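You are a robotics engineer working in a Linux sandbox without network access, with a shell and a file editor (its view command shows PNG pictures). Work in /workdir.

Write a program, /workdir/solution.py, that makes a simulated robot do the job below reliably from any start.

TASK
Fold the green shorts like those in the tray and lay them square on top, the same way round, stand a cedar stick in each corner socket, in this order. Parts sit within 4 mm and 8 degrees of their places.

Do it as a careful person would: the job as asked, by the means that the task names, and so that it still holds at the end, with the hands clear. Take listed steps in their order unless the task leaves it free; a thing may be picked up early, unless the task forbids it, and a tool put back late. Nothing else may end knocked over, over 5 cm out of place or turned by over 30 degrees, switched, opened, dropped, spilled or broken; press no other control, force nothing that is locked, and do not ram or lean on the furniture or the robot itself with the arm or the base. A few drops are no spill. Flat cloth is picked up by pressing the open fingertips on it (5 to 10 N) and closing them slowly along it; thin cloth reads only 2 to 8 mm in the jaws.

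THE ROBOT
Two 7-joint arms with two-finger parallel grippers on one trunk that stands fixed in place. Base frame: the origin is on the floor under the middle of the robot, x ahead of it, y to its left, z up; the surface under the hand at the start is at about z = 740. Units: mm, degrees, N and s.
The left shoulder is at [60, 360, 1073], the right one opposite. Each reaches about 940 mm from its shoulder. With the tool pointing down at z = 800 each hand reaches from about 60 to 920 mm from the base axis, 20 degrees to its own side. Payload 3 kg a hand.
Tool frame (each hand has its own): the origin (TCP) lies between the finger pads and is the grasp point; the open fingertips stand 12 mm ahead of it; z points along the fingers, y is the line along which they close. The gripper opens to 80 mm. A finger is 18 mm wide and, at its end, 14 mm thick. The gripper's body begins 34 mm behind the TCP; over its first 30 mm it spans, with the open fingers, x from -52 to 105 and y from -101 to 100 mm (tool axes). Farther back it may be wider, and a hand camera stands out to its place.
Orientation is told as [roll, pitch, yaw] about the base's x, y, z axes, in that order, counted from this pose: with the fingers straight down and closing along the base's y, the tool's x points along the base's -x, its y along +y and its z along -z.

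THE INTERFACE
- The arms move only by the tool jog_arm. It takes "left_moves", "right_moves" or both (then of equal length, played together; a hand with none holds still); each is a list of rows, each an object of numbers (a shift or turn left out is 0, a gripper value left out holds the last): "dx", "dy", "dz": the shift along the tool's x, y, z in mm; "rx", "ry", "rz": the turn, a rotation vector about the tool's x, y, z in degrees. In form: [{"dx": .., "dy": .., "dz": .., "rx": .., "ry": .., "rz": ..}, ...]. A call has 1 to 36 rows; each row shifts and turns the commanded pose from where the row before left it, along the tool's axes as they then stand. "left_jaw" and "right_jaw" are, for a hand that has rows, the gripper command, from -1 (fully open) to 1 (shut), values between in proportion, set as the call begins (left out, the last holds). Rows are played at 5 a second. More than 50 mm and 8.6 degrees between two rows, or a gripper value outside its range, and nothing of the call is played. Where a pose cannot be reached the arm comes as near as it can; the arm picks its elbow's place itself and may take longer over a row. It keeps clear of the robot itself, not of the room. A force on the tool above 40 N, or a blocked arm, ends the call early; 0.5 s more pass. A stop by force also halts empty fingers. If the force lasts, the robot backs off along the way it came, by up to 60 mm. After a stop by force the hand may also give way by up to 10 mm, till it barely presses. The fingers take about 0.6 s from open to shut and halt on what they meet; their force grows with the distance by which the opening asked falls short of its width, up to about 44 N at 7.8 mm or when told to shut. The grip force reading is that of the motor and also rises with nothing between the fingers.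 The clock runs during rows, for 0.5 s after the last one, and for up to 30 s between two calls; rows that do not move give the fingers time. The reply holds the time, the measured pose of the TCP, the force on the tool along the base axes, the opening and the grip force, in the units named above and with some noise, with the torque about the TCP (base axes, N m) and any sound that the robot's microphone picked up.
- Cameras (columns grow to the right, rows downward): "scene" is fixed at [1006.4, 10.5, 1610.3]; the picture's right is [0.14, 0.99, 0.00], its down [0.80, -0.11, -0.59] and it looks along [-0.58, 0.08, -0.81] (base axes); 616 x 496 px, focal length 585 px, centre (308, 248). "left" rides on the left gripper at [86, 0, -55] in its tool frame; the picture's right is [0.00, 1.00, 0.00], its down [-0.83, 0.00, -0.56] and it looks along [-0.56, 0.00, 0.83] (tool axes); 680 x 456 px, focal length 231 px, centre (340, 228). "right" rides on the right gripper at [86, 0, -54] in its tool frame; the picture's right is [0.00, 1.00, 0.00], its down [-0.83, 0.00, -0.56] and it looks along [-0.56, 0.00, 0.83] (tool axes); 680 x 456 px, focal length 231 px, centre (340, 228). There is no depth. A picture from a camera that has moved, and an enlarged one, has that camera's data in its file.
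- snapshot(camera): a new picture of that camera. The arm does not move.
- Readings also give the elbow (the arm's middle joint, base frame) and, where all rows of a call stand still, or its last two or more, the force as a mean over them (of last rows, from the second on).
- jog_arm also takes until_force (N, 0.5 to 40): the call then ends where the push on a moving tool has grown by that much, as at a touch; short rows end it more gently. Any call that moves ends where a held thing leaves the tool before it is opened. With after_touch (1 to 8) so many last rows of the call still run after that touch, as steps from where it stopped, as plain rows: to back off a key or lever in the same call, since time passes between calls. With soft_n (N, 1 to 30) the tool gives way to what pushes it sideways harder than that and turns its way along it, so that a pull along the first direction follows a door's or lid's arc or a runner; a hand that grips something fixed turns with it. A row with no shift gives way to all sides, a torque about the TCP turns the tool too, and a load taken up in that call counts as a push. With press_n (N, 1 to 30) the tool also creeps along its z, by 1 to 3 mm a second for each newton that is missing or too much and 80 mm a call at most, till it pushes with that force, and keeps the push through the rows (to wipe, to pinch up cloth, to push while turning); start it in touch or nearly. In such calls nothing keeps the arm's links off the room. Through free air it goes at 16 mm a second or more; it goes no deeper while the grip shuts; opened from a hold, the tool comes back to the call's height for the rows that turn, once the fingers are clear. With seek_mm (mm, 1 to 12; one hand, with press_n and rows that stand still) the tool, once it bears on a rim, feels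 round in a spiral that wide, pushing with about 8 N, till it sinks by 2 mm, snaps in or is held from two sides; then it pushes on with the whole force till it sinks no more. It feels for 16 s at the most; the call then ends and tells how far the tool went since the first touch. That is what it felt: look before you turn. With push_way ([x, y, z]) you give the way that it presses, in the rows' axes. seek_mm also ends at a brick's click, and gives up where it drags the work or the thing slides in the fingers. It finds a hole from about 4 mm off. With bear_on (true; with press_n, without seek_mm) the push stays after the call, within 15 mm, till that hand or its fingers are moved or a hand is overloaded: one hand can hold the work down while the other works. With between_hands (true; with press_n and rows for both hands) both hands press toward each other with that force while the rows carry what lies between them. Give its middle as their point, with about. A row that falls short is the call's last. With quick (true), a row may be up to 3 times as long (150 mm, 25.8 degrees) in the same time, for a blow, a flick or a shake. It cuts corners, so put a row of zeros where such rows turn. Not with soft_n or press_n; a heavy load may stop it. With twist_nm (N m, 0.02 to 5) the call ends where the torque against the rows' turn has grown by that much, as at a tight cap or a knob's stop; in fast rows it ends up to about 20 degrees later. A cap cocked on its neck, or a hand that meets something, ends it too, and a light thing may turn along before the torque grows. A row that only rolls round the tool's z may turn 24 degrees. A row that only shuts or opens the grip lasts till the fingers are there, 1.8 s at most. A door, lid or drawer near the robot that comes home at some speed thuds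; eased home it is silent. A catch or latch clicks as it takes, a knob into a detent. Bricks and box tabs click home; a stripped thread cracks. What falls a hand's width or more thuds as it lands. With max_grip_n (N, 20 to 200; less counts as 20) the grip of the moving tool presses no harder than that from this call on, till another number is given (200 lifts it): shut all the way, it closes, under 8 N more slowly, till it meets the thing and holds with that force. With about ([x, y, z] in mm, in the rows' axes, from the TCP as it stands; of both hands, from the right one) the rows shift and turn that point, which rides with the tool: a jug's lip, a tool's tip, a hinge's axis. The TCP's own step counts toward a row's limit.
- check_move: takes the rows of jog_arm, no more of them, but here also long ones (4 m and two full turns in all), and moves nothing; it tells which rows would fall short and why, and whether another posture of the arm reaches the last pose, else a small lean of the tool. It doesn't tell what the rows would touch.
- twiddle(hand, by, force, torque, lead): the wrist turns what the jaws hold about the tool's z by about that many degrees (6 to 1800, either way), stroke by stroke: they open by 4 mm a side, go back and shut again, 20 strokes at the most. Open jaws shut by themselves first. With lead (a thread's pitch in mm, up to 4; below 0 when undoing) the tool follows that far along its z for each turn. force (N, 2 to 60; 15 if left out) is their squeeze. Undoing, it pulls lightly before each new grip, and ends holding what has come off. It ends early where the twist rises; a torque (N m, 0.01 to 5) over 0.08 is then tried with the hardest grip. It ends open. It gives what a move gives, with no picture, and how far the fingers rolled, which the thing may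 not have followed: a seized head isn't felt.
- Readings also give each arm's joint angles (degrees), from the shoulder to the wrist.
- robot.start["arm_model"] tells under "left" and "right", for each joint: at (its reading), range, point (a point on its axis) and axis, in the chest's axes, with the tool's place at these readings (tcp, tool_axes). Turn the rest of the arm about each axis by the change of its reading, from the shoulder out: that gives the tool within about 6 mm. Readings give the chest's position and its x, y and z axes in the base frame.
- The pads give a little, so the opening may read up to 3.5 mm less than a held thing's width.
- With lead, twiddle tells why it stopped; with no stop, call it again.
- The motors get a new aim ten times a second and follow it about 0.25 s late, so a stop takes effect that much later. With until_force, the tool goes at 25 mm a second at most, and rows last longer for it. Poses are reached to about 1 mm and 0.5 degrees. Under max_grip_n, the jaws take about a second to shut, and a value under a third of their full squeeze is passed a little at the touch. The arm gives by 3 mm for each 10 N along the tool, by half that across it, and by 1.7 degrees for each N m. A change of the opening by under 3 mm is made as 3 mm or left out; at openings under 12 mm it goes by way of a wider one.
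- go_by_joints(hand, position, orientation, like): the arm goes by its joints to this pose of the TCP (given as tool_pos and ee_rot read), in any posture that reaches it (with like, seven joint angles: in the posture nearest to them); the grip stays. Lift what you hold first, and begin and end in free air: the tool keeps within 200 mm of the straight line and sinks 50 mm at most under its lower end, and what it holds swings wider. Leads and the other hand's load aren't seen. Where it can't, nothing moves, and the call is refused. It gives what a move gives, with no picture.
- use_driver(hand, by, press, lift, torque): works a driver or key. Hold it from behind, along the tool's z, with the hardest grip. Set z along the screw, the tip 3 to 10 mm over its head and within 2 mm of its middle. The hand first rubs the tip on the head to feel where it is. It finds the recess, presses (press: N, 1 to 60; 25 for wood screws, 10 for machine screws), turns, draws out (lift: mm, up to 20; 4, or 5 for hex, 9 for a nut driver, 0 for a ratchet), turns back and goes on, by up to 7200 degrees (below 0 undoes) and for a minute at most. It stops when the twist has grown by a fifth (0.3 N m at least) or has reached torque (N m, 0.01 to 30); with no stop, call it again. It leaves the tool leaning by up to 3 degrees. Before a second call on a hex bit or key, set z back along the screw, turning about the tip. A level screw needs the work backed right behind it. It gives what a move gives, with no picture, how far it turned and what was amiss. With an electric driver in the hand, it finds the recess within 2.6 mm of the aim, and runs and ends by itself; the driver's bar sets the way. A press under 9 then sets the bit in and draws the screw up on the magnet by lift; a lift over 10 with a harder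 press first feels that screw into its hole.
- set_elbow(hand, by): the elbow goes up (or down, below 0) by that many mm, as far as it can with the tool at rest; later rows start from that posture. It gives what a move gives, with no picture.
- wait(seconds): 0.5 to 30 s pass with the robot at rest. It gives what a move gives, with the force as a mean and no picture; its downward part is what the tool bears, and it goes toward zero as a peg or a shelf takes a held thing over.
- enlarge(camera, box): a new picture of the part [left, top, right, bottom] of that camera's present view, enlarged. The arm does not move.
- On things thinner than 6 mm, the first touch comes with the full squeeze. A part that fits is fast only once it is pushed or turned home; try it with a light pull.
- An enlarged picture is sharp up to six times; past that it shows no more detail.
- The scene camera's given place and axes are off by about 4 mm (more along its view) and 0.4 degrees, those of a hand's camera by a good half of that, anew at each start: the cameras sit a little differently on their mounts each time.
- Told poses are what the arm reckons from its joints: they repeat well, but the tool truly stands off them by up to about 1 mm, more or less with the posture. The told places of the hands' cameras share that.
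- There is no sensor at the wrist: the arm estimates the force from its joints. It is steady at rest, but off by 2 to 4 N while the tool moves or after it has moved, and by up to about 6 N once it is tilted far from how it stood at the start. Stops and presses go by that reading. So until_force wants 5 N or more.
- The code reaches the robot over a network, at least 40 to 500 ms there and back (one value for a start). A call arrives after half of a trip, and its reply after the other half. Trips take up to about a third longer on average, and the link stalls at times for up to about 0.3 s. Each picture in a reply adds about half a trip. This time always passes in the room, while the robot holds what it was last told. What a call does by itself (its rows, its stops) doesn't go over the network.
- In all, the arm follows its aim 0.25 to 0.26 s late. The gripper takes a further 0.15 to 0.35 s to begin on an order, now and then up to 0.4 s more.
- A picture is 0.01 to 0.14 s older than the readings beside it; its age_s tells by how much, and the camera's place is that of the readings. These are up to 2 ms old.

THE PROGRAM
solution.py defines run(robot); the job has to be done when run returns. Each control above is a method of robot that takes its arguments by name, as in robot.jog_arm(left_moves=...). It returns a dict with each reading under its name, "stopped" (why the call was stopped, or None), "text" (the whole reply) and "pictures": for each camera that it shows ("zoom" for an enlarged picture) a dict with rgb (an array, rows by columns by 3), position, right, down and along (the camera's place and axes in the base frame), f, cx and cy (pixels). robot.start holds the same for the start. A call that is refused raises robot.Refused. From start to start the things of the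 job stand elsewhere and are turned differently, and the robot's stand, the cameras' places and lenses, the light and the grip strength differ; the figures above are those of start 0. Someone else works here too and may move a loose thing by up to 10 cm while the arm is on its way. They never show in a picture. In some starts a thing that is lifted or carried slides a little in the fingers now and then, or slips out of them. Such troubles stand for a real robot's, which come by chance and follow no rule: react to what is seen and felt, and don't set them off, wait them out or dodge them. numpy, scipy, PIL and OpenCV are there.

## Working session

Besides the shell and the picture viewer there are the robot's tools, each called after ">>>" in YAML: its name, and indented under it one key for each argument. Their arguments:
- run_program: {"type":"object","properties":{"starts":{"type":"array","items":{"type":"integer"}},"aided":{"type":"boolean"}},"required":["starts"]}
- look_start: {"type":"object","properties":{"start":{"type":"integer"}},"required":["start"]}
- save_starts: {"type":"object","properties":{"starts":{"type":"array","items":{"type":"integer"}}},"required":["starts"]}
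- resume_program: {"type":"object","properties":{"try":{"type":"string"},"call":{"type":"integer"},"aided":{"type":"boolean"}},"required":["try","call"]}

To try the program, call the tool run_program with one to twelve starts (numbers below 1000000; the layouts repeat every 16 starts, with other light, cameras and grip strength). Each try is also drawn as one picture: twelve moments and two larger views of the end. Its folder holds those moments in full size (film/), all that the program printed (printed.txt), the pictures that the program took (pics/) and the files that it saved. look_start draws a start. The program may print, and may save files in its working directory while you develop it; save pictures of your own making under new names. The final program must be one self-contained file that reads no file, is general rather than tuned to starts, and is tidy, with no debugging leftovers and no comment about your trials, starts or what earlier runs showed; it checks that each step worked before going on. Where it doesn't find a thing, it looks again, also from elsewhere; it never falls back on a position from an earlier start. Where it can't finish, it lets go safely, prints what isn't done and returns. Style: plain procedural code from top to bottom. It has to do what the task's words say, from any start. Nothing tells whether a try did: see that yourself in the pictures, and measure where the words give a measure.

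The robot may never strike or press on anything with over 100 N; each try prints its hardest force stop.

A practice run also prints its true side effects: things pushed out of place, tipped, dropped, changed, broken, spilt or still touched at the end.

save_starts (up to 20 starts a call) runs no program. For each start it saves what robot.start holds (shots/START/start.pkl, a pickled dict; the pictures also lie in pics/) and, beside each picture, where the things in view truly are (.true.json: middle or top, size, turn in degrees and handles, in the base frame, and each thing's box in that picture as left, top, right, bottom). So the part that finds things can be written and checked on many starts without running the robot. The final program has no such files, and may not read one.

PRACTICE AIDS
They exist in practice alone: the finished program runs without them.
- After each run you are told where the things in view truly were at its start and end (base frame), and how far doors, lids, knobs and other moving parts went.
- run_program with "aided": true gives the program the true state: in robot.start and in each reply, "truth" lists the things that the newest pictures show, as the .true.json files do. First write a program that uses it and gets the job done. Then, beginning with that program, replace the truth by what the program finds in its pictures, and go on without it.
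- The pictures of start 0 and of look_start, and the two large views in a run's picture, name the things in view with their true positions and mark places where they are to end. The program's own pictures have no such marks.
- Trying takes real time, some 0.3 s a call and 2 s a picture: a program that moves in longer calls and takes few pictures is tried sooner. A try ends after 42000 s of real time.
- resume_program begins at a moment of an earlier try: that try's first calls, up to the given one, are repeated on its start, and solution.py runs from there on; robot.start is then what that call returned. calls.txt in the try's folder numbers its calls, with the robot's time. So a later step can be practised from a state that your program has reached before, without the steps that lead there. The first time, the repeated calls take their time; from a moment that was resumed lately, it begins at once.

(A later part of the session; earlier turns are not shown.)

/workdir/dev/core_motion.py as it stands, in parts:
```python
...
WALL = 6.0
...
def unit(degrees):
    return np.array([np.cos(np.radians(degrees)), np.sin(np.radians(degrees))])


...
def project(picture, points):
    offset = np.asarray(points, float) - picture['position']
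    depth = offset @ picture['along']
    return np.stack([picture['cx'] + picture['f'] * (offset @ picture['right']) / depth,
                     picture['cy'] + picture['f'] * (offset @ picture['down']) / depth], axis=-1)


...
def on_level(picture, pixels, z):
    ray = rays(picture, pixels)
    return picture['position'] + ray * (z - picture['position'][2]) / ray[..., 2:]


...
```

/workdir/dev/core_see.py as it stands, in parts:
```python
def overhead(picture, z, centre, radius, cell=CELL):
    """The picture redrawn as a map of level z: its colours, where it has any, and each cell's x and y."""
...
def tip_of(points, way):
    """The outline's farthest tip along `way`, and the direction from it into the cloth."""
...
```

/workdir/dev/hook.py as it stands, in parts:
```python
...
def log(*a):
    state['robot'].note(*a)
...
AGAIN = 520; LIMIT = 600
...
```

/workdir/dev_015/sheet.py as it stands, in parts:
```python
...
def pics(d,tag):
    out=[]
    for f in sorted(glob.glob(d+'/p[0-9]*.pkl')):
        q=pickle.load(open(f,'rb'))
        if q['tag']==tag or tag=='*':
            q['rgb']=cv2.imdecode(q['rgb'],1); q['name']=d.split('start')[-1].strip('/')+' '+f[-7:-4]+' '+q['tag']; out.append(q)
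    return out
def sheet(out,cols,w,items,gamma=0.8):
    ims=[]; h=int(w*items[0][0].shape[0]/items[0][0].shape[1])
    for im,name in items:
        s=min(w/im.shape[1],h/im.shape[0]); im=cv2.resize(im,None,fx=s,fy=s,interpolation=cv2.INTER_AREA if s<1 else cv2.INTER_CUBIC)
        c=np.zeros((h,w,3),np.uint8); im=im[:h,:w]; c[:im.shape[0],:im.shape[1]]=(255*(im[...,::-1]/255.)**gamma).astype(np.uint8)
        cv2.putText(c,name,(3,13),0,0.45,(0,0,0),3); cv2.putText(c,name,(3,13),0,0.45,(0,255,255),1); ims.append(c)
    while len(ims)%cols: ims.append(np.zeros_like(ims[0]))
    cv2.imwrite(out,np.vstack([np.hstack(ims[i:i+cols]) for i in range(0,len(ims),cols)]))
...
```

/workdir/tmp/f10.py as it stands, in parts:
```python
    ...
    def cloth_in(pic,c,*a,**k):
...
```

View /workdir/tmp/a.png

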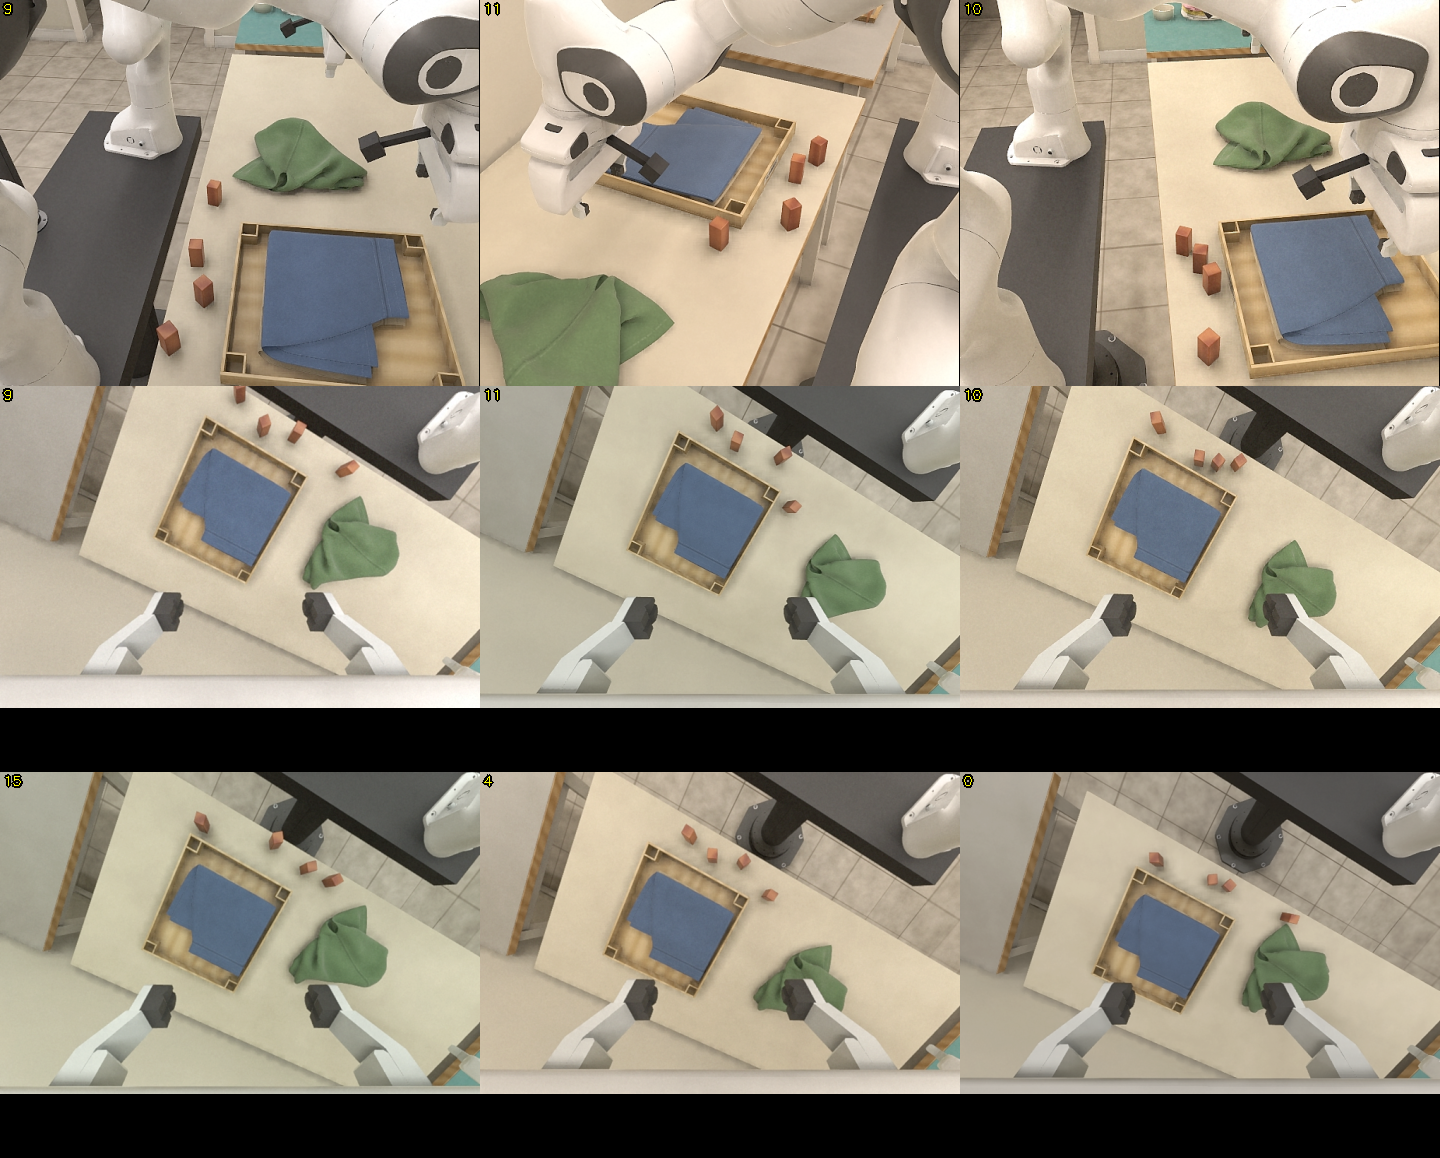

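```bash
cd /workdir && python - <<'E'
import sys; sys.path.insert(0,'tmp'); from data import *
items=[]
for k,tag,i,t in ((9,'pick_up_shorts',0,(535,-150)),(6,'open_legs',0,(785,-300))):
    p=pics(f'runs/016_start{k}',tag)[i]; c=np.array([t[0],t[1]+450.]); R=900; cell=3
    im=np.ascontiguousarray(overhead(p,740,c,R,cell)[0])
    for x in (-320,380,420): cv2.line(im,(0,int((R+x)/cell)),(600,int((R+x)/cell)),(255,0,0),1)
    for y in (-390,1010): cv2.line(im,(int((R+y-450)/cell),0),(int((R+y-450)/cell),600),(255,0,0),1)
    items.append((im,str(k)))
items.append((p['rgb'],'6'))
sheet('tmp/a.png',3,600,items)
E
```

```text
(no output)
```

View /workdir/tmp/a.png

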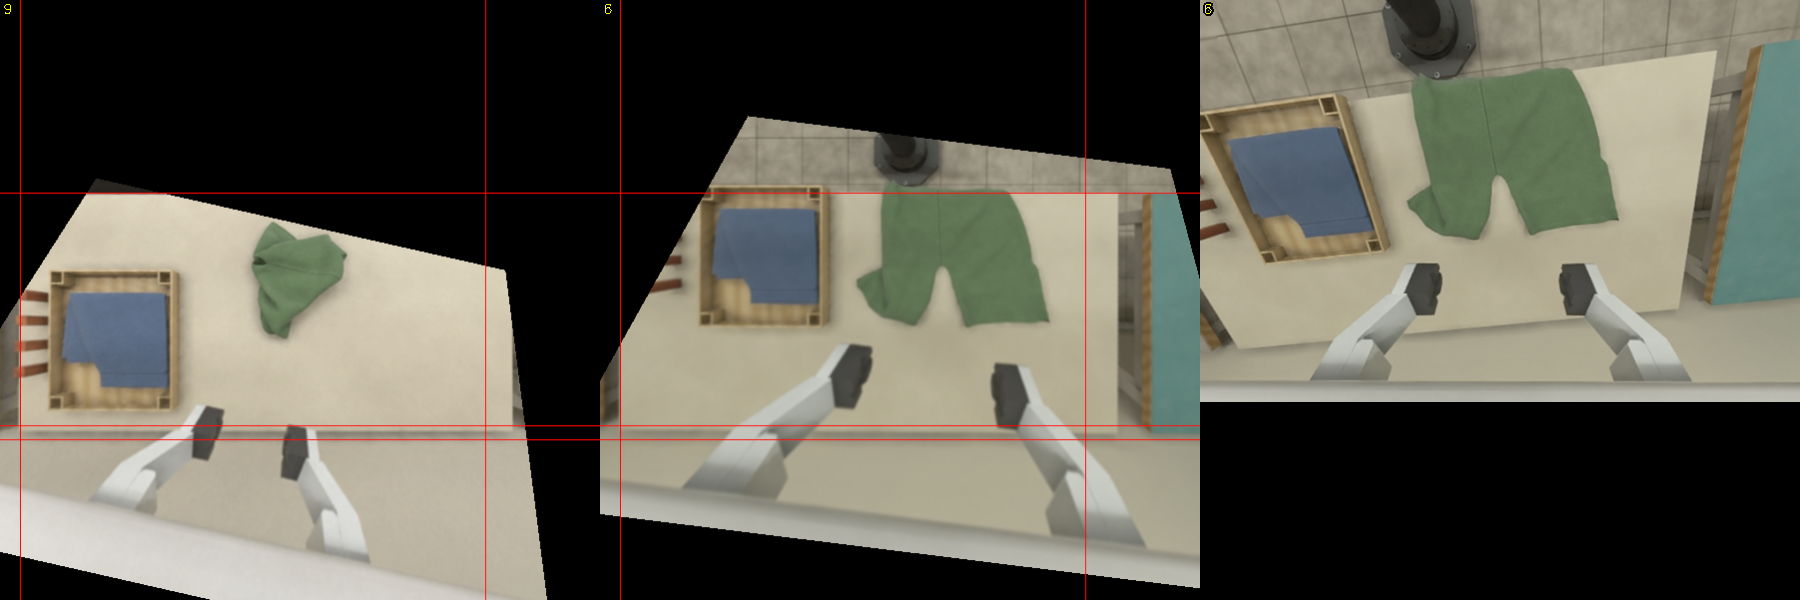

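```bash
cd /workdir
cat > tmp/ex.py <<'E'
import sys,re; sys.path.insert(0,'/workdir/tmp'); from data import *
from collections import defaultdict
S=defaultdict(list)
for d in sorted(glob.glob('runs/016_*')):
    ex=[l.split()[2:] for l in open(d+'/log.txt') if l.startswith('# EXP')]; out={}
    for e,p in zip(ex,pics(d,'experiment')):
        g=T(p,'green shorts')[0]; C=np.array(g['own_corners']); L=p['hands']['left'][:3]; way=unit(float(e[3]))
        h1=np.argmin(np.linalg.norm(C-L,axis=1)); H=C[1-h1] if h1<2 else C[0]
        lead=(C[2:,:2]@way).min()-H[:2]@way
        P=cloth_in(p,np.array([600,250.]),420); tip=tip_of(P,-way)[0]; err=np.linalg.norm(tip-H[:2])
        out[(int(e[2]),int(e[1]))]=f"{int(err)}/{int(lead)}/{int(tip[1])}"; S[(int(e[2]),int(e[1]))].append(err<18)
    print(d[14:],int(np.linalg.norm(C-L,axis=1).min()),h1,' '.join(out[k] for k in sorted(out)))
print({k:sum(v) for k,v in sorted(S.items())})
E
python tmp/ex.py
```

```text
0 15 1 62/69/224 17/120/200 15/129/210 52/58/238 47/52/227 16/40/218 47/142/205 16/109/201 16/126/216 31/142/223 37/164/207 16/26/229
10 16 1 19/-12/261 9/-6/244 8/8/264 77/3/301 104/-5/283 19/108/192 48/-22/266 7/-6/258 34/-20/292 22/38/320 67/85/332 11/88/223
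11 14 1 46/15/228 5/25/267 11/30/266 5/-5/255 54/-59/239 32/-21/213 45/35/245 46/99/244 9/28/277 12/0/271 12/-20/254 34/-7/195
12 15 1 6/136/177 26/115/191 31/108/215 5/87/233 26/23/227 5/-4/211 9/119/195 2/106/191 10/134/211 24/164/216 34/61/248 9/0/205
15 25 1 19/33/243 24/27/243 20/32/250 6/0/233 12/29/271 13/7/307 15/108/285 13/81/279 12/67/225 5/-12/267 23/40/339 21/50/326
2 17 1 22/125/201 12/60/261 38/35/292 11/50/305 11/30/217 24/-17/233 10/183/202 67/75/293 22/76/297 9/61/317 14/9/246 32/21/222
3 18 1 7/66/212 22/57/233 19/55/242 88/-55/267 27/-16/270 24/-32/267 5/60/249 5/63/253 6/70/261 12/112/243 12/19/269 21/-11/288
4 20 1 13/60/236 15/72/203 10/57/243 17/-33/261 63/-55/258 12/-19/297 11/86/235 11/62/257 10/76/249 37/-22/302 31/-24/294 8/3/323
6 10 1 21/144/169 64/42/217 68/29/188 4/39/203 73/-18/209 56/-56/208 6/166/139 64/51/173 65/44/177 9/4/204 11/-7/199 39/-35/207
7 13 1 4/43/242 4/52/247 4/51/270 91/-50/271 79/-78/233 49/-52/215 1/59/249 4/77/279 21/66/279 36/-25/249 25/-37/234 62/-56/242
8 20 1 9/76/201 54/-34/254 8/11/273 91/-54/310 16/-8/294 70/16/279 5/23/237 49/-16/267 8/5/301 38/10/320 9/16/309 59/75/265
9 19 1 29/-38/318 52/-26/295 31/-49/332 46/94/245 88/91/255 31/74/209 48/-13/332 40/-1/305 35/-39/365 28/120/253 39/135/237 29/127/183
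{(0, -170): np.int64(5), (0, -150): np.int64(6), (0, -110): np.int64(6), (0, -70): np.int64(6), (0, -20): np.int64(3), (0, 40): np.int64(4), (1, -170): np.int64(8), (1, -150): np.int64(7), (1, -110): np.int64(7), (1, -70): np.int64(5), (1, -20): np.int64(5), (1, 40): np.int64(4)}
```

```bash
cd /workdir && cat > tmp/ex2.py <<'E'
import sys,re; sys.path.insert(0,'/workdir/tmp'); from data import *
items=[]
for k in sys.argv[1:]:
    d='runs/016_start'+k; ex=[l.split()[2:] for l in open(d+'/log.txt') if l.startswith('# EXP')]; out={}
    for e,p in zip(ex,pics(d,'experiment')):
        C=np.array(T(p,'green shorts')[0]['own_corners']); c=C[0,:2]+[0,50]; R=150; px=160; cell=2*R/px
        im=np.ascontiguousarray(overhead(p,750,c,R,cell)[0][:px,:px])
        for q,col in zip(C,[(255,0,0)]*2+[(0,80,255)]*2):
            if q[2]<850: u=on_level(p,project(p,q),750); cv2.circle(im,(int((u[1]-c[1]+R)/cell),int((u[0]-c[0]+R)/cell)),3,col,-1)
        out[(int(e[2]),int(e[1]))]=(im,f'{k} {e[2]} {e[1]} z{int(C[0,2]-740)}')
    items+=[out[k] for k in sorted(out)]
sheet('tmp/a.png',12,160,items)
E
python tmp/ex2.py 0 10 11 2 6 8 9
```

```text
(no output)
```

View /workdir/tmp/a.png

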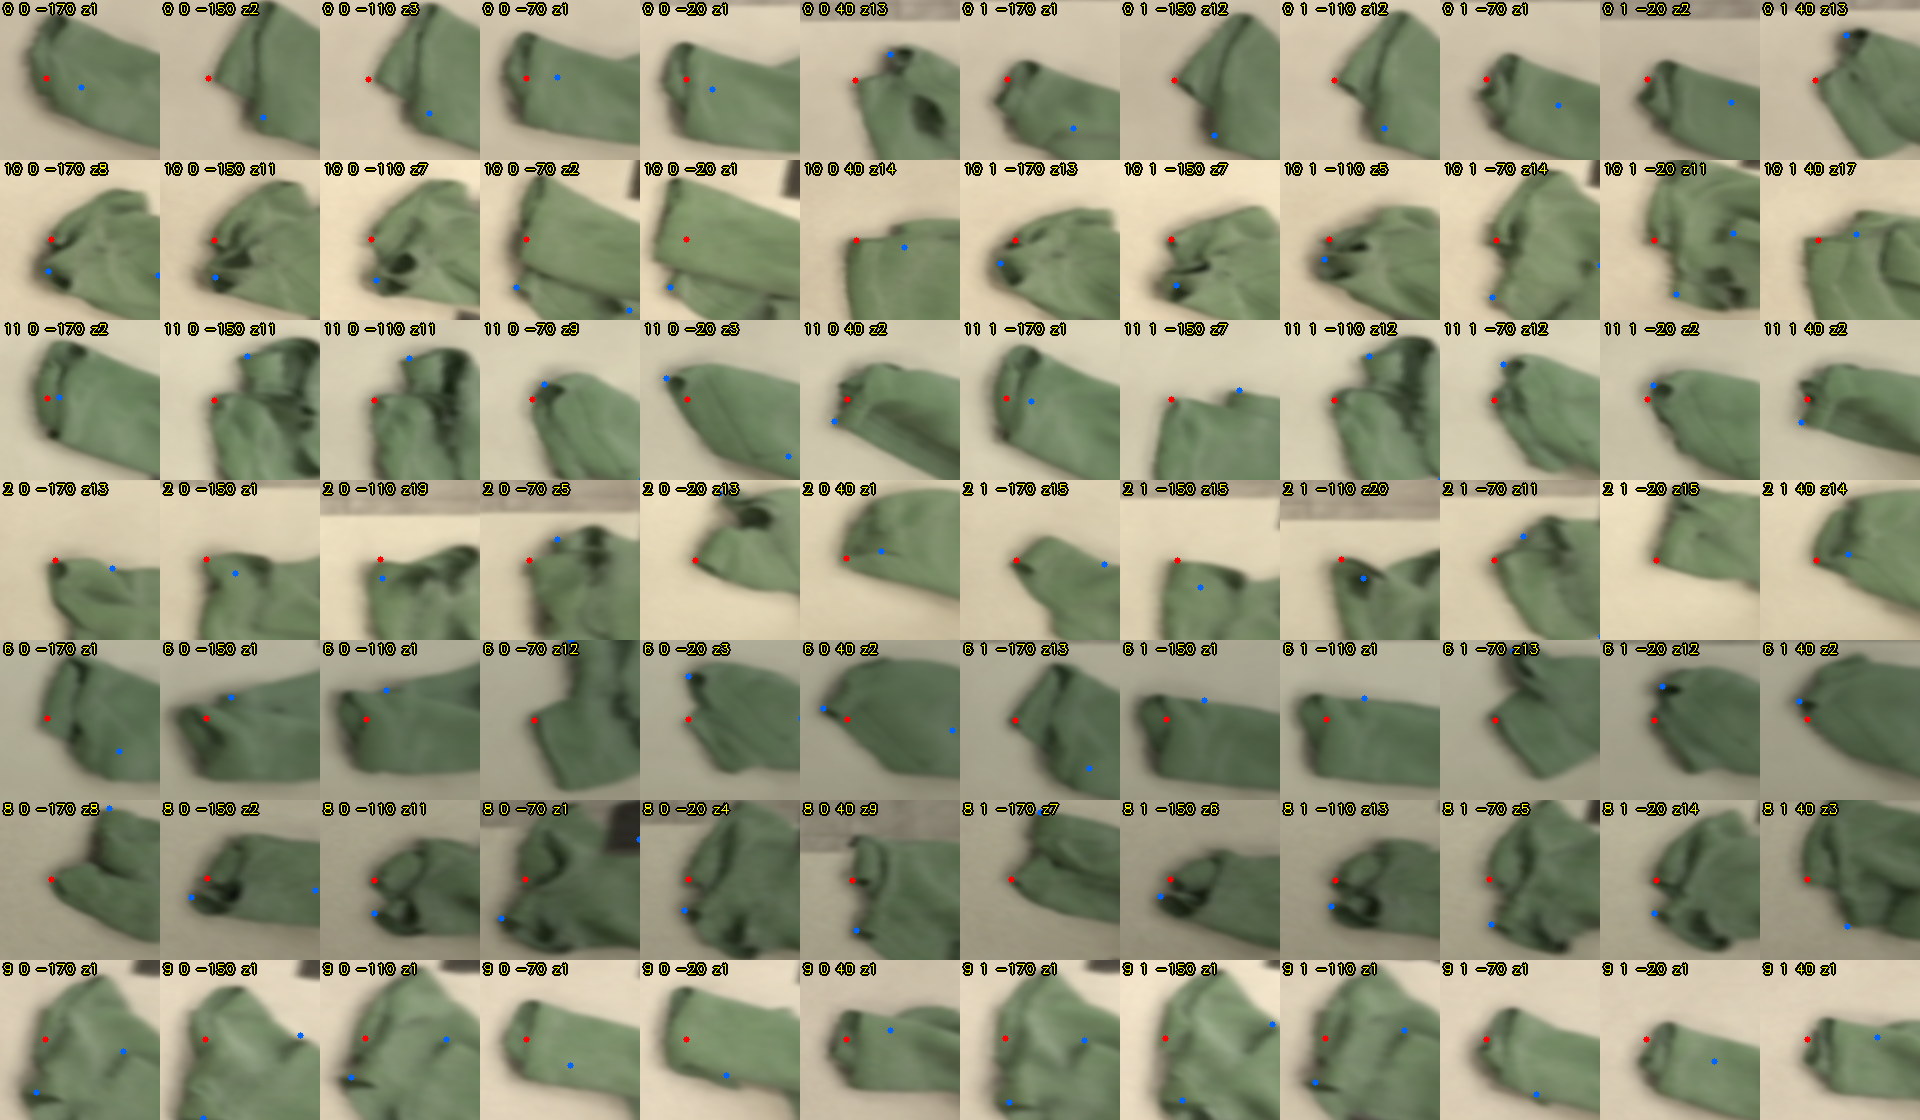

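```bash
cd /workdir && cat > dev/story.py <<'E'
# usage: story.py rundirs : one line per fold cycle
import sys,re,numpy as np
for d in sys.argv[1:]:
    out=d.split('start')[-1]+': '; C=None
    for l in open(d+'/log.txt'):
        m=re.search(r'TRUE H(\[\[.*?\]\]) W(\[\[.*?\]\])',l)
        if m: C=np.array(eval(m[1])+eval(m[2]))
        m=re.search(r'<pinch_(\w+)> .*max_grip',l)
        if m:
            s={'take_first_corner':'1','take_second_corner':'2','open_legs':'W','take_side_seams':'S','fold_across':'s','fold_along':'f','pick_up_shorts':'0'}.get(m[1],m[1])+'('
            for p,w in re.findall(r'[LR]\[\d+\] (\[.*?\]).*? w([\d.]+)',l):
                if s[0] in '12W': e=np.linalg.norm(C[:,:2]-eval(p)[:2],axis=1); s+='HHWW'[e.argmin()]+f'{e.min():.0f}:'
                s+=w+' '
            out+=s[:-1]+') '
        for k,n in (('span','sp'),('waist','wa'),('area','ar'),('doubled','db'),('neat','NEAT'),('tip','tip'),('flat','fl')):
            if l.startswith('# '+k+' '): out+=n+','.join(str(int(float(x)/1000 if float(x)>9999 else float(x))) for x in re.findall(r'-?[\d.]+',l)[:1 if k=='span' else 9])+' '
        if l.startswith('# AGAIN'): out+='X '+' '.join(l.split()[-3:])+'\n    '
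    print(out.rstrip())
E
python dev/story.py runs/016_*
```

```text
Traceback (most recent call last):
  File "/workdir/dev/story.py", line 16, in <module>
    if l.startswith('# '+k+' '): out+=n+','.join(str(int(float(x)/1000 if float(x)>9999 else float(x))) for x in re.findall(r'-?[\d.]+',l)[:1 if k=='span' else 9])+' '
                                        ~~~~~~~~^^^^^^^^^^^^^^^^^^^^^^^^^^^^^^^^^^^^^^^^^^^^^^^^^^^^^^^^^^^^^^^^^^^^^^^^^^^^^^^^^^^^^^^^^^^^^^^^^^^^^^^^^^^^^^^^^^^
  File "/workdir/dev/story.py", line 16, in <genexpr>
    if l.startswith('# '+k+' '): out+=n+','.join(str(int(float(x)/1000 if float(x)>9999 else float(x))) for x in re.findall(r'-?[\d.]+',l)[:1 if k=='span' else 9])+' '
                                                                          ~~~~~^^^
ValueError: could not convert string to float: '.'
```

```bash
cd /workdir && sed -i "s/re.findall(r'-?\[\\\\d.\]+',l)/re.findall(r'-?\\\\d[\\\\d.]*',l.replace('float64',''))/" dev/story.py && python dev/story.py runs/016_*
```

```text
0: 0(7.5) 1(H12:5.3) 2(H21:7.8) 2(H32:5.4) sp604 wa348,168 W(W29:6.3 W27:4.2) sp321 ar204 S(2.6 4.2) sp538 sp543 db-4,232,230,234,200,194 s(3.2) sp530 sp532 db2,236,230,240,196,200 f(4.2) f(3.7) NEAT6,12,-10,14,22,94
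10: 1(H28:3.6) 2(H20:4.8) sp602 wa446,94 2(H27:3.6) sp604 wa306,139 W(W64:6.6 W20:5.6) sp287 sp288 ar180 S(4.6 7.6) X from a hand
    1(H25:4.0) 2(H21:7.4) 2(H21:4.4) sp603 wa444,87 2(W44:6.8) sp605 wa189,134 2(H20:6.6) sp603 wa219,108 X not fall open
11: 0(8.0) 1(H28:3.2) 2(H26:3.8) sp606 wa359,179 W(W25:6.5 W23:8.0) ar203 S(3.5 3.0) sp529 sp532 db14,250,240,254,198,208 f(3.2) f(4.0) NEAT2,29,-10,11,29,1237 X on the pile
    0(3.2) 1(H19:4.0) 2(H23:3.2) sp606 wa359,176 W(W22:8.2 W25:6.0) ar207 S(3.2 4.5) sp527 sp530 sp532 db4,246,238,254,196,192 f(4.0) f(3.5) NEAT8,13,-14,13,20,2168 X not lie smooth
12: 0(8.7) 1(H17:4.5) 2(H16:6.3) sp604 wa339,175 W(W27:5.4 W29:3.0) sp319 sp320 sp320 ar197 S(7.2 4.2) sp530 db6,254,236,259,192,194 f(3.6) f(3.3) NEAT1,6,-5,16,37,1621 X on the pile
    0(7.5) 1(H30:8.1) X to the cloth
    0(8.4) X from a hand
15: 0(7.7) 1(H26:3.8) 2(H22:3.2) sp604 wa357,189 W(W22:6.4 W29:3.8) ar194 S(3.5 3.5) sp518 sp526 db8,248,240,240,194,202 f(2.6) f(8.6) NEAT9,9,-3,15,22,32
2: 0(8.3) 1(H16:4.8) 2(H26:4.8) sp603 wa352,184 W(W30:4.8 W25:3.2) sp321 ar196 S(6.4 2.9) sp534 sp536 sp539 db0,254,236,255,186,192 f(2.6) f(4.8) NEAT6,15,-6,17,31,1749 X not lie smooth
    0(6.7) 1(H25:3.8) 2(H24:3.5) sp604 wa363,174 W(W23:7.7 W29:8.3) ar216 S(4.5 4.5) sp538 sp545 db0,232,234,236,192,200 s(3.5) sp532 sp535 sp536 db2,236,236,240,186,202 f(3.5) f(3.2) NEAT8,3,-8,13,22,0
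3: 0(8.4) 1(H23:4.6) 2(H17:4.1) sp605 wa342,192 W(W25:4.9 W7:3.5) sp320 ar185 S(6.7 6.1) sp521 db8,230,226,228,222,198 s(9.9) sp523 sp527 db4,228,218,228,208,198 s(4.6) sp514 db8,232,217,230,202,200 X lie evenly doubled
4: 1(H23:3.1) 2(H22:2.7) sp603 wa311,172 W(W28:6.5 W14:5.4) sp298 ar204 S(4.1 4.3) sp537 db12,264,249,252,188,196 f(2.5) f(4.0) NEAT13,16,-1,14,46,1114 X on the pile
    0(0.0) 0(3.6) 1(H27:4.0) 2(H100:3.8) sp602 wa329,164 W(W21:7.9 W44:7.4) sp311 ar213 S(4.1 4.9) sp534 db8,242,238,244,200,204 f(2.3) f(4.1) NEAT7,8,-17,16,25,1298 X on the pile
6: 0(9.5) 1(H25:7.8) 2(W79:4.4) sp604 wa338,152 W(W24:8.5 W42:4.8) sp315 sp316 sp317 ar169 X not lie flat
    0(4.8) 1(H90:6.5) X to the cloth
    1(W25:6.5) X to the cloth
    1(H28:32.0) 2(W22:6.1) sp605 wa241,150 2(H20:9.5) X to the cloth
7: 0(5.4) 1(H26:3.7) 2(H29:4.8) sp602 wa363,189 W(W29:4.8 W24:4.8) ar205 S(4.1 4.1) sp539 sp547 db10,256,244,262,196,196 f(3.4) f(5.4) NEAT2,4,0,14,36,1281 X on the pile
    0(4.8) 1(H14:3.4) 2(H27:4.1) sp605 wa351,176 W(W25:6.5 W32:8.2) sp321 ar216 S(4.1 4.4) sp536 db4,242,234,250,188,190 f(3.4) f(4.8) NEAT8,14,-12,16,29,1542 X not lie smooth
8: 0(7.5) 1(H22:3.1) 2(H25:0.0) 2(H24:0.0) 2(H24:0.0) X is not caught
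    1(H22:3.4) 2(W20:4.8) sp605 wa158,116 2(H82:5.1) sp580 sp604 wa363,140 W(W22:4.4 W28:4.8) ar195 S(2.7 4.1) sp530 sp534 db0,242,245,242,190,196 f(2.0) f(3.7) NEAT13,9,-5,13,25,0
9: 0(6.7) 1(H24:4.1) 2(H17:7.5) 2(H35:7.2) 2(H13:7.5) 2(H28:4.9) sp605 wa335,141 W(W29:4.9 W24:2.0) sp314 ar187 S(5.2 2.6) sp472 X are not caught
    1(H13:6.1) 2(H30:3.8) sp605 wa345,163 W(W21:3.8 W30:6.7) sp319 ar200 S(4.1 4.1) sp532 X from a hand
```

```bash
cd /workdir && python dev/packs.py tmp/b.png 6 310 inspect_fold:0,inspect_fold:1 runs/016_* >/dev/null; python dev/sheet.py tmp/a.png 4 470 fold_along:0,fold_along:1 runs/016_start{0,11,12,15,4,7}
```

```text
(no output)
```

View /workdir/tmp/b.png

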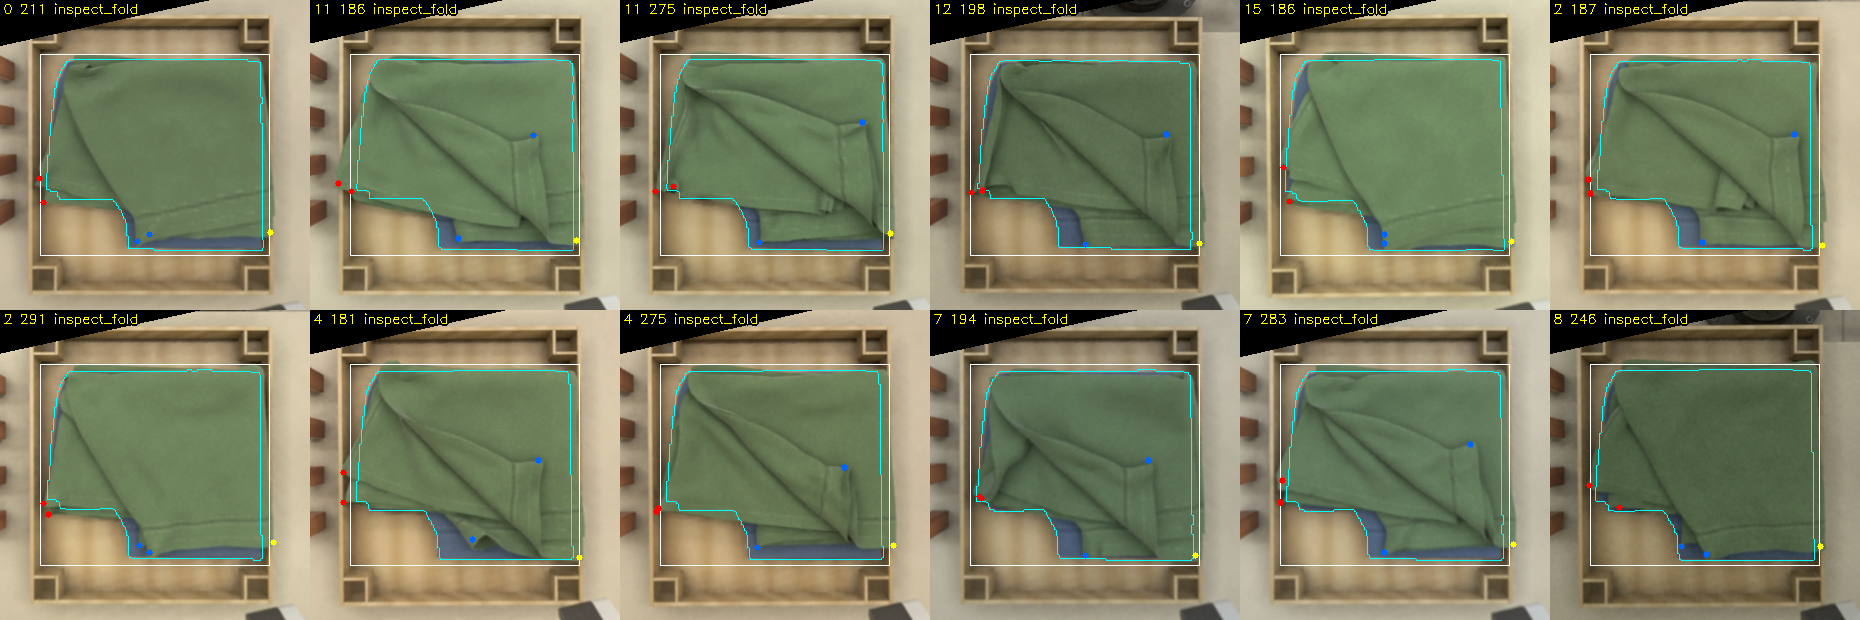

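View /workdir/tmp/a.png

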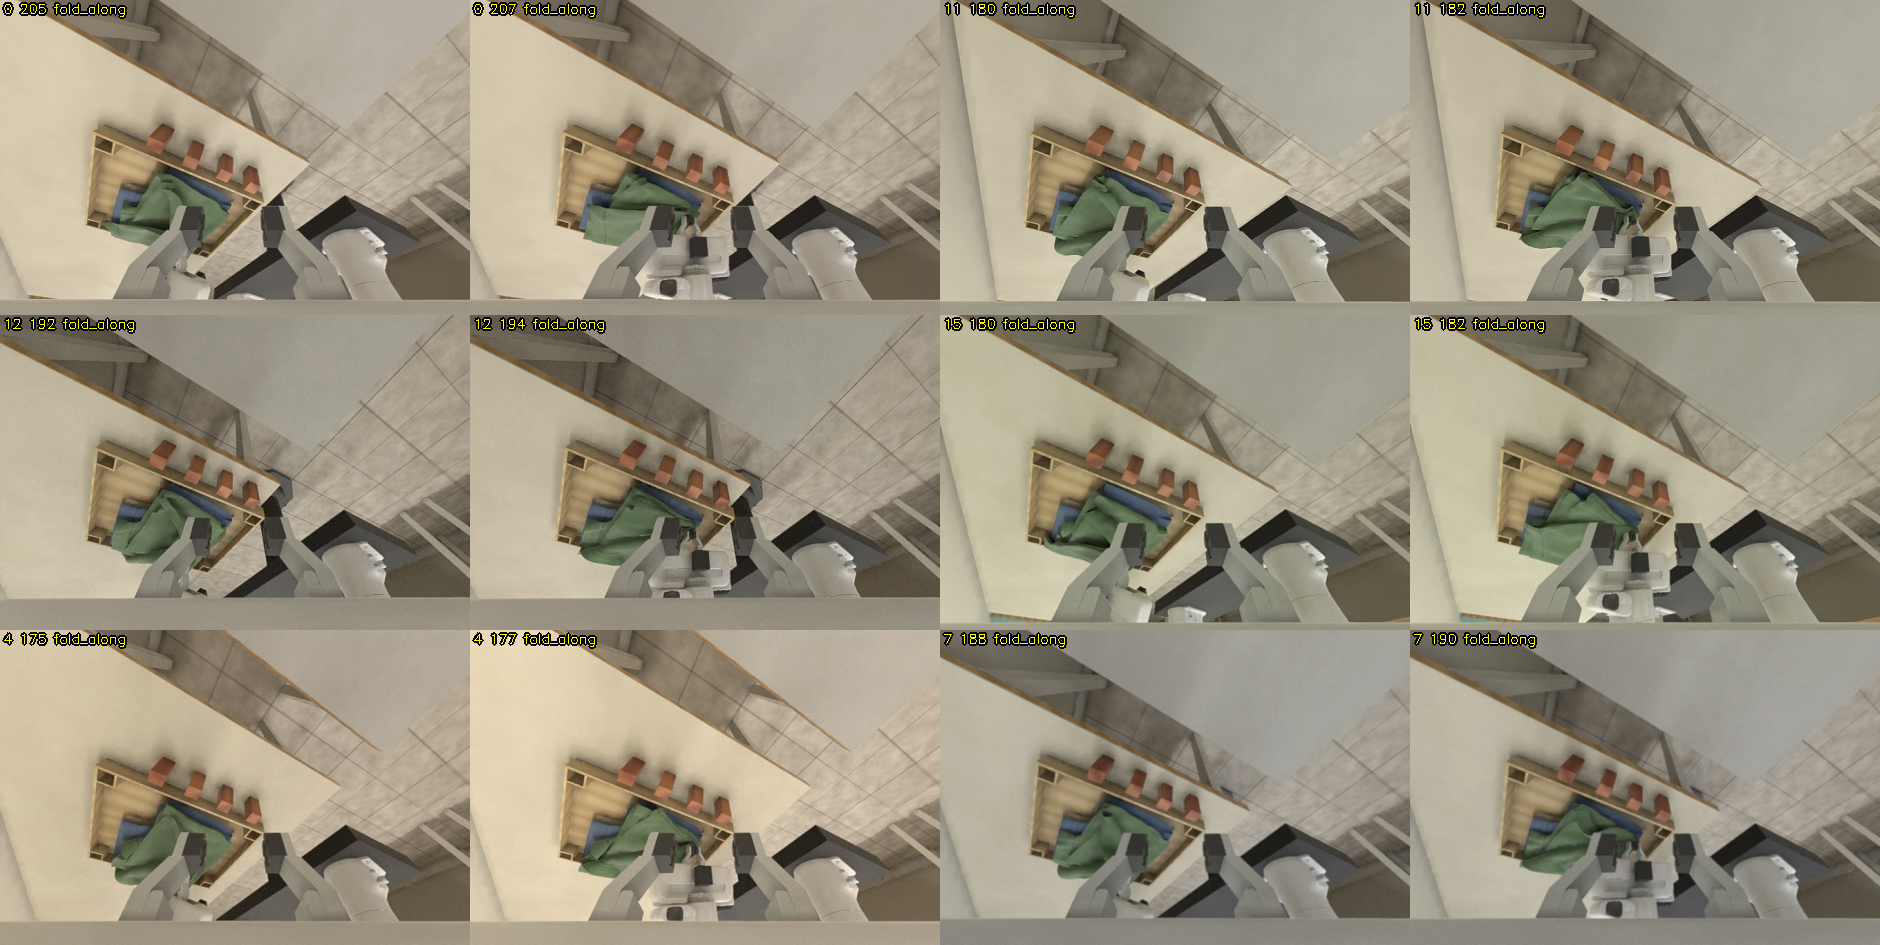

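```bash
cd /workdir && cat > tmp/fl.py <<'E'
import sys,re; sys.path.insert(0,'/workdir/tmp'); from data import *
f=lambda v:','.join(str(int(round(x))) for x in v)
items=[]
for d in sys.argv[1:]:
    al=[p for t in ('fold_across','fold_along','inspect_fold') for p in pics(d,t)]; al.sort(key=lambda p:int(p['name'].split()[1])); L=open(d+'/log.txt').read().split('\n')
    for i,p in enumerate(al):
        if p['tag']!='inspect_fold' or al[i-1]['tag']!='fold_along': continue
        c,a,b=al[i-3:i]; g=lambda q:np.array(T(q,'green shorts')[0]['own_corners']+[T(q,'green shorts')[0]['neck']]); C=g(c); o=np.array([c['hands']['right'][0],C[4,1],740]); w=2+np.argmax(C[2:4,1]); h=np.argmax(C[:2,1])
        n=int(a['name'].split()[1]); l=[l for l in L if '<pinch_fold_along>' in l and 'max_grip' in l and 'L[' in l and n-8<int(l.split()[0])<n][0]
        S=eval(re.search(r'L\[\d+\] (\[.*?\])',l)[1]); bj=any('go_by_joints' in l and l[0].isdigit() and n-14<int(l.split()[0])<n for l in L)
        print(p['name'][:7],'S',f(S-o),re.search(r' w([\d.]+)',l)[1],'H',f(C[h]-o),'N',f(C[4]-o),'W',f(C[w]-o),'>',f(g(a)[w]-o),'>',f(g(b)[w]-o),'Sa',f(a['hands']['left'][:3]-o),bj)
        items.append((np.ascontiguousarray(overhead(c,760,o[:2]+[130,30],370,2)[0][90:290]),p['name'][:7]))
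sheet('tmp/a.png',4,400,items)
E
python tmp/fl.py runs/016_*
```

```text
0 211 i S -4,248,22 3.7 H 183,298,16 N 241,0,34 W 235,182,10 > 278,-74,45 > 249,-200,62 Sa 72,-185,120 False
11 186  S 2,236,22 4.0 H 191,296,19 N 251,0,36 W 234,183,6 > 114,21,58 > 102,-83,66 Sa 81,-196,118 True
11 275  S 4,243,22 3.5 H 185,289,12 N 246,0,38 W 241,175,14 > 101,42,30 > 85,-54,70 Sa 76,-188,119 False
12 198  S -1,238,17 3.3 H 196,291,11 N 257,0,31 W 237,181,8 > 107,28,14 > 103,-72,75 Sa 70,-189,123 False
15 186  S 2,248,17 8.6 H 186,300,20 N 252,0,37 W 232,179,7 > 282,-58,35 > 255,-188,63 Sa 73,-182,119 True
2 187 i S -5,240,17 4.8 H 181,284,17 N 257,0,34 W 235,180,8 > 109,30,41 > 96,-72,76 Sa 74,-194,119 False
2 291 i S -5,250,19 3.2 H 185,312,15 N 239,0,37 W 238,172,11 > 279,-57,51 > 252,-178,70 Sa 70,-184,121 True
4 181 i S 2,245,15 4.0 H 176,301,13 N 259,0,35 W 246,181,8 > 129,19,48 > 124,-76,70 Sa 82,-194,117 True
4 275 i S 2,251,18 4.1 H 198,311,14 N 241,0,37 W 230,174,18 > 134,27,48 > 131,-78,74 Sa 83,-190,117 True
7 194 i S -3,240,17 5.4 H 190,288,20 N 257,0,29 W 237,184,6 > 128,25,28 > 124,-98,66 Sa 73,-195,121 False
7 283 i S -6,242,16 4.8 H 176,297,10 N 241,0,30 W 233,174,6 > 111,15,48 > 101,-71,62 Sa 76,-195,118 True
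8 246 i S 3,257,18 3.7 H 186,311,18 N 244,0,39 W 242,174,15 > 144,44,10 > 254,-161,67 Sa 68,-169,122 True
```

View /workdir/tmp/a.png

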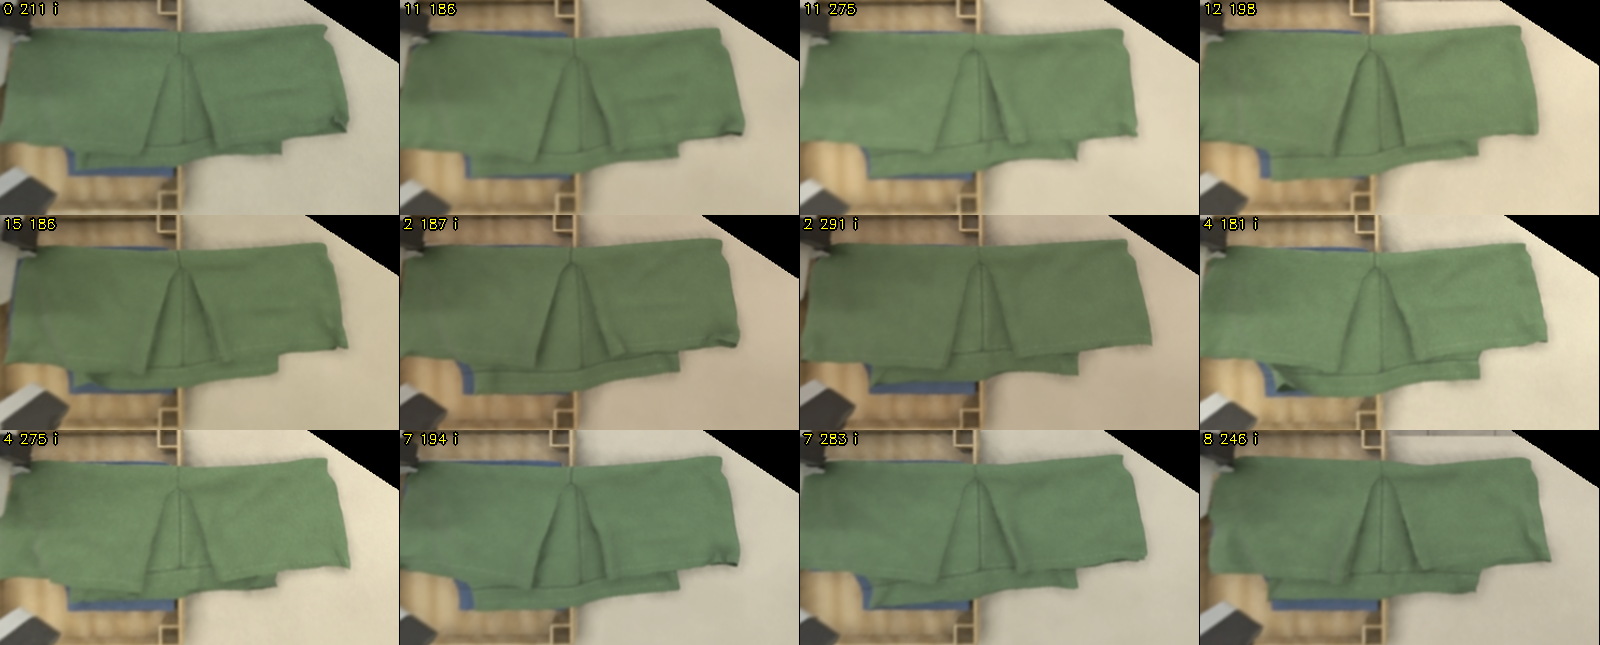

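```bash
cd /workdir && python dev/sheet.py tmp/a.png 5 320 lay_doubled:0 runs/016_start{12,7,11,2,4}; for s in 12 7; do grep -E "pinch_fold_along|# hems" runs/016_start$s/log.txt | sed -n '1p;11p' | cut -c1-150; done
```

```text
# hems [191.5, 50.2] [185.1, -50.2]
187 t=459.7 jog_arm <pinch_fold_along> {} | L[3] [518.4, 190.5, 783.8] [-0.4, 12.0, 87.7] F[0.9, -1.0, -1.6] w2.7 q[23, 23, -1, 137, 40, 18, 71]
# hems [193.8, 50.1] [182.9, -49.7]
183 t=465.3 jog_arm <pinch_fold_along> {} | L[3] [517.2, 193.0, 783.3] [-0.8, 11.9, 87.7] F[1.3, -1.4, -2.4] w4.8 q[29, 23, -7, 137, 45, 19, 67]
```

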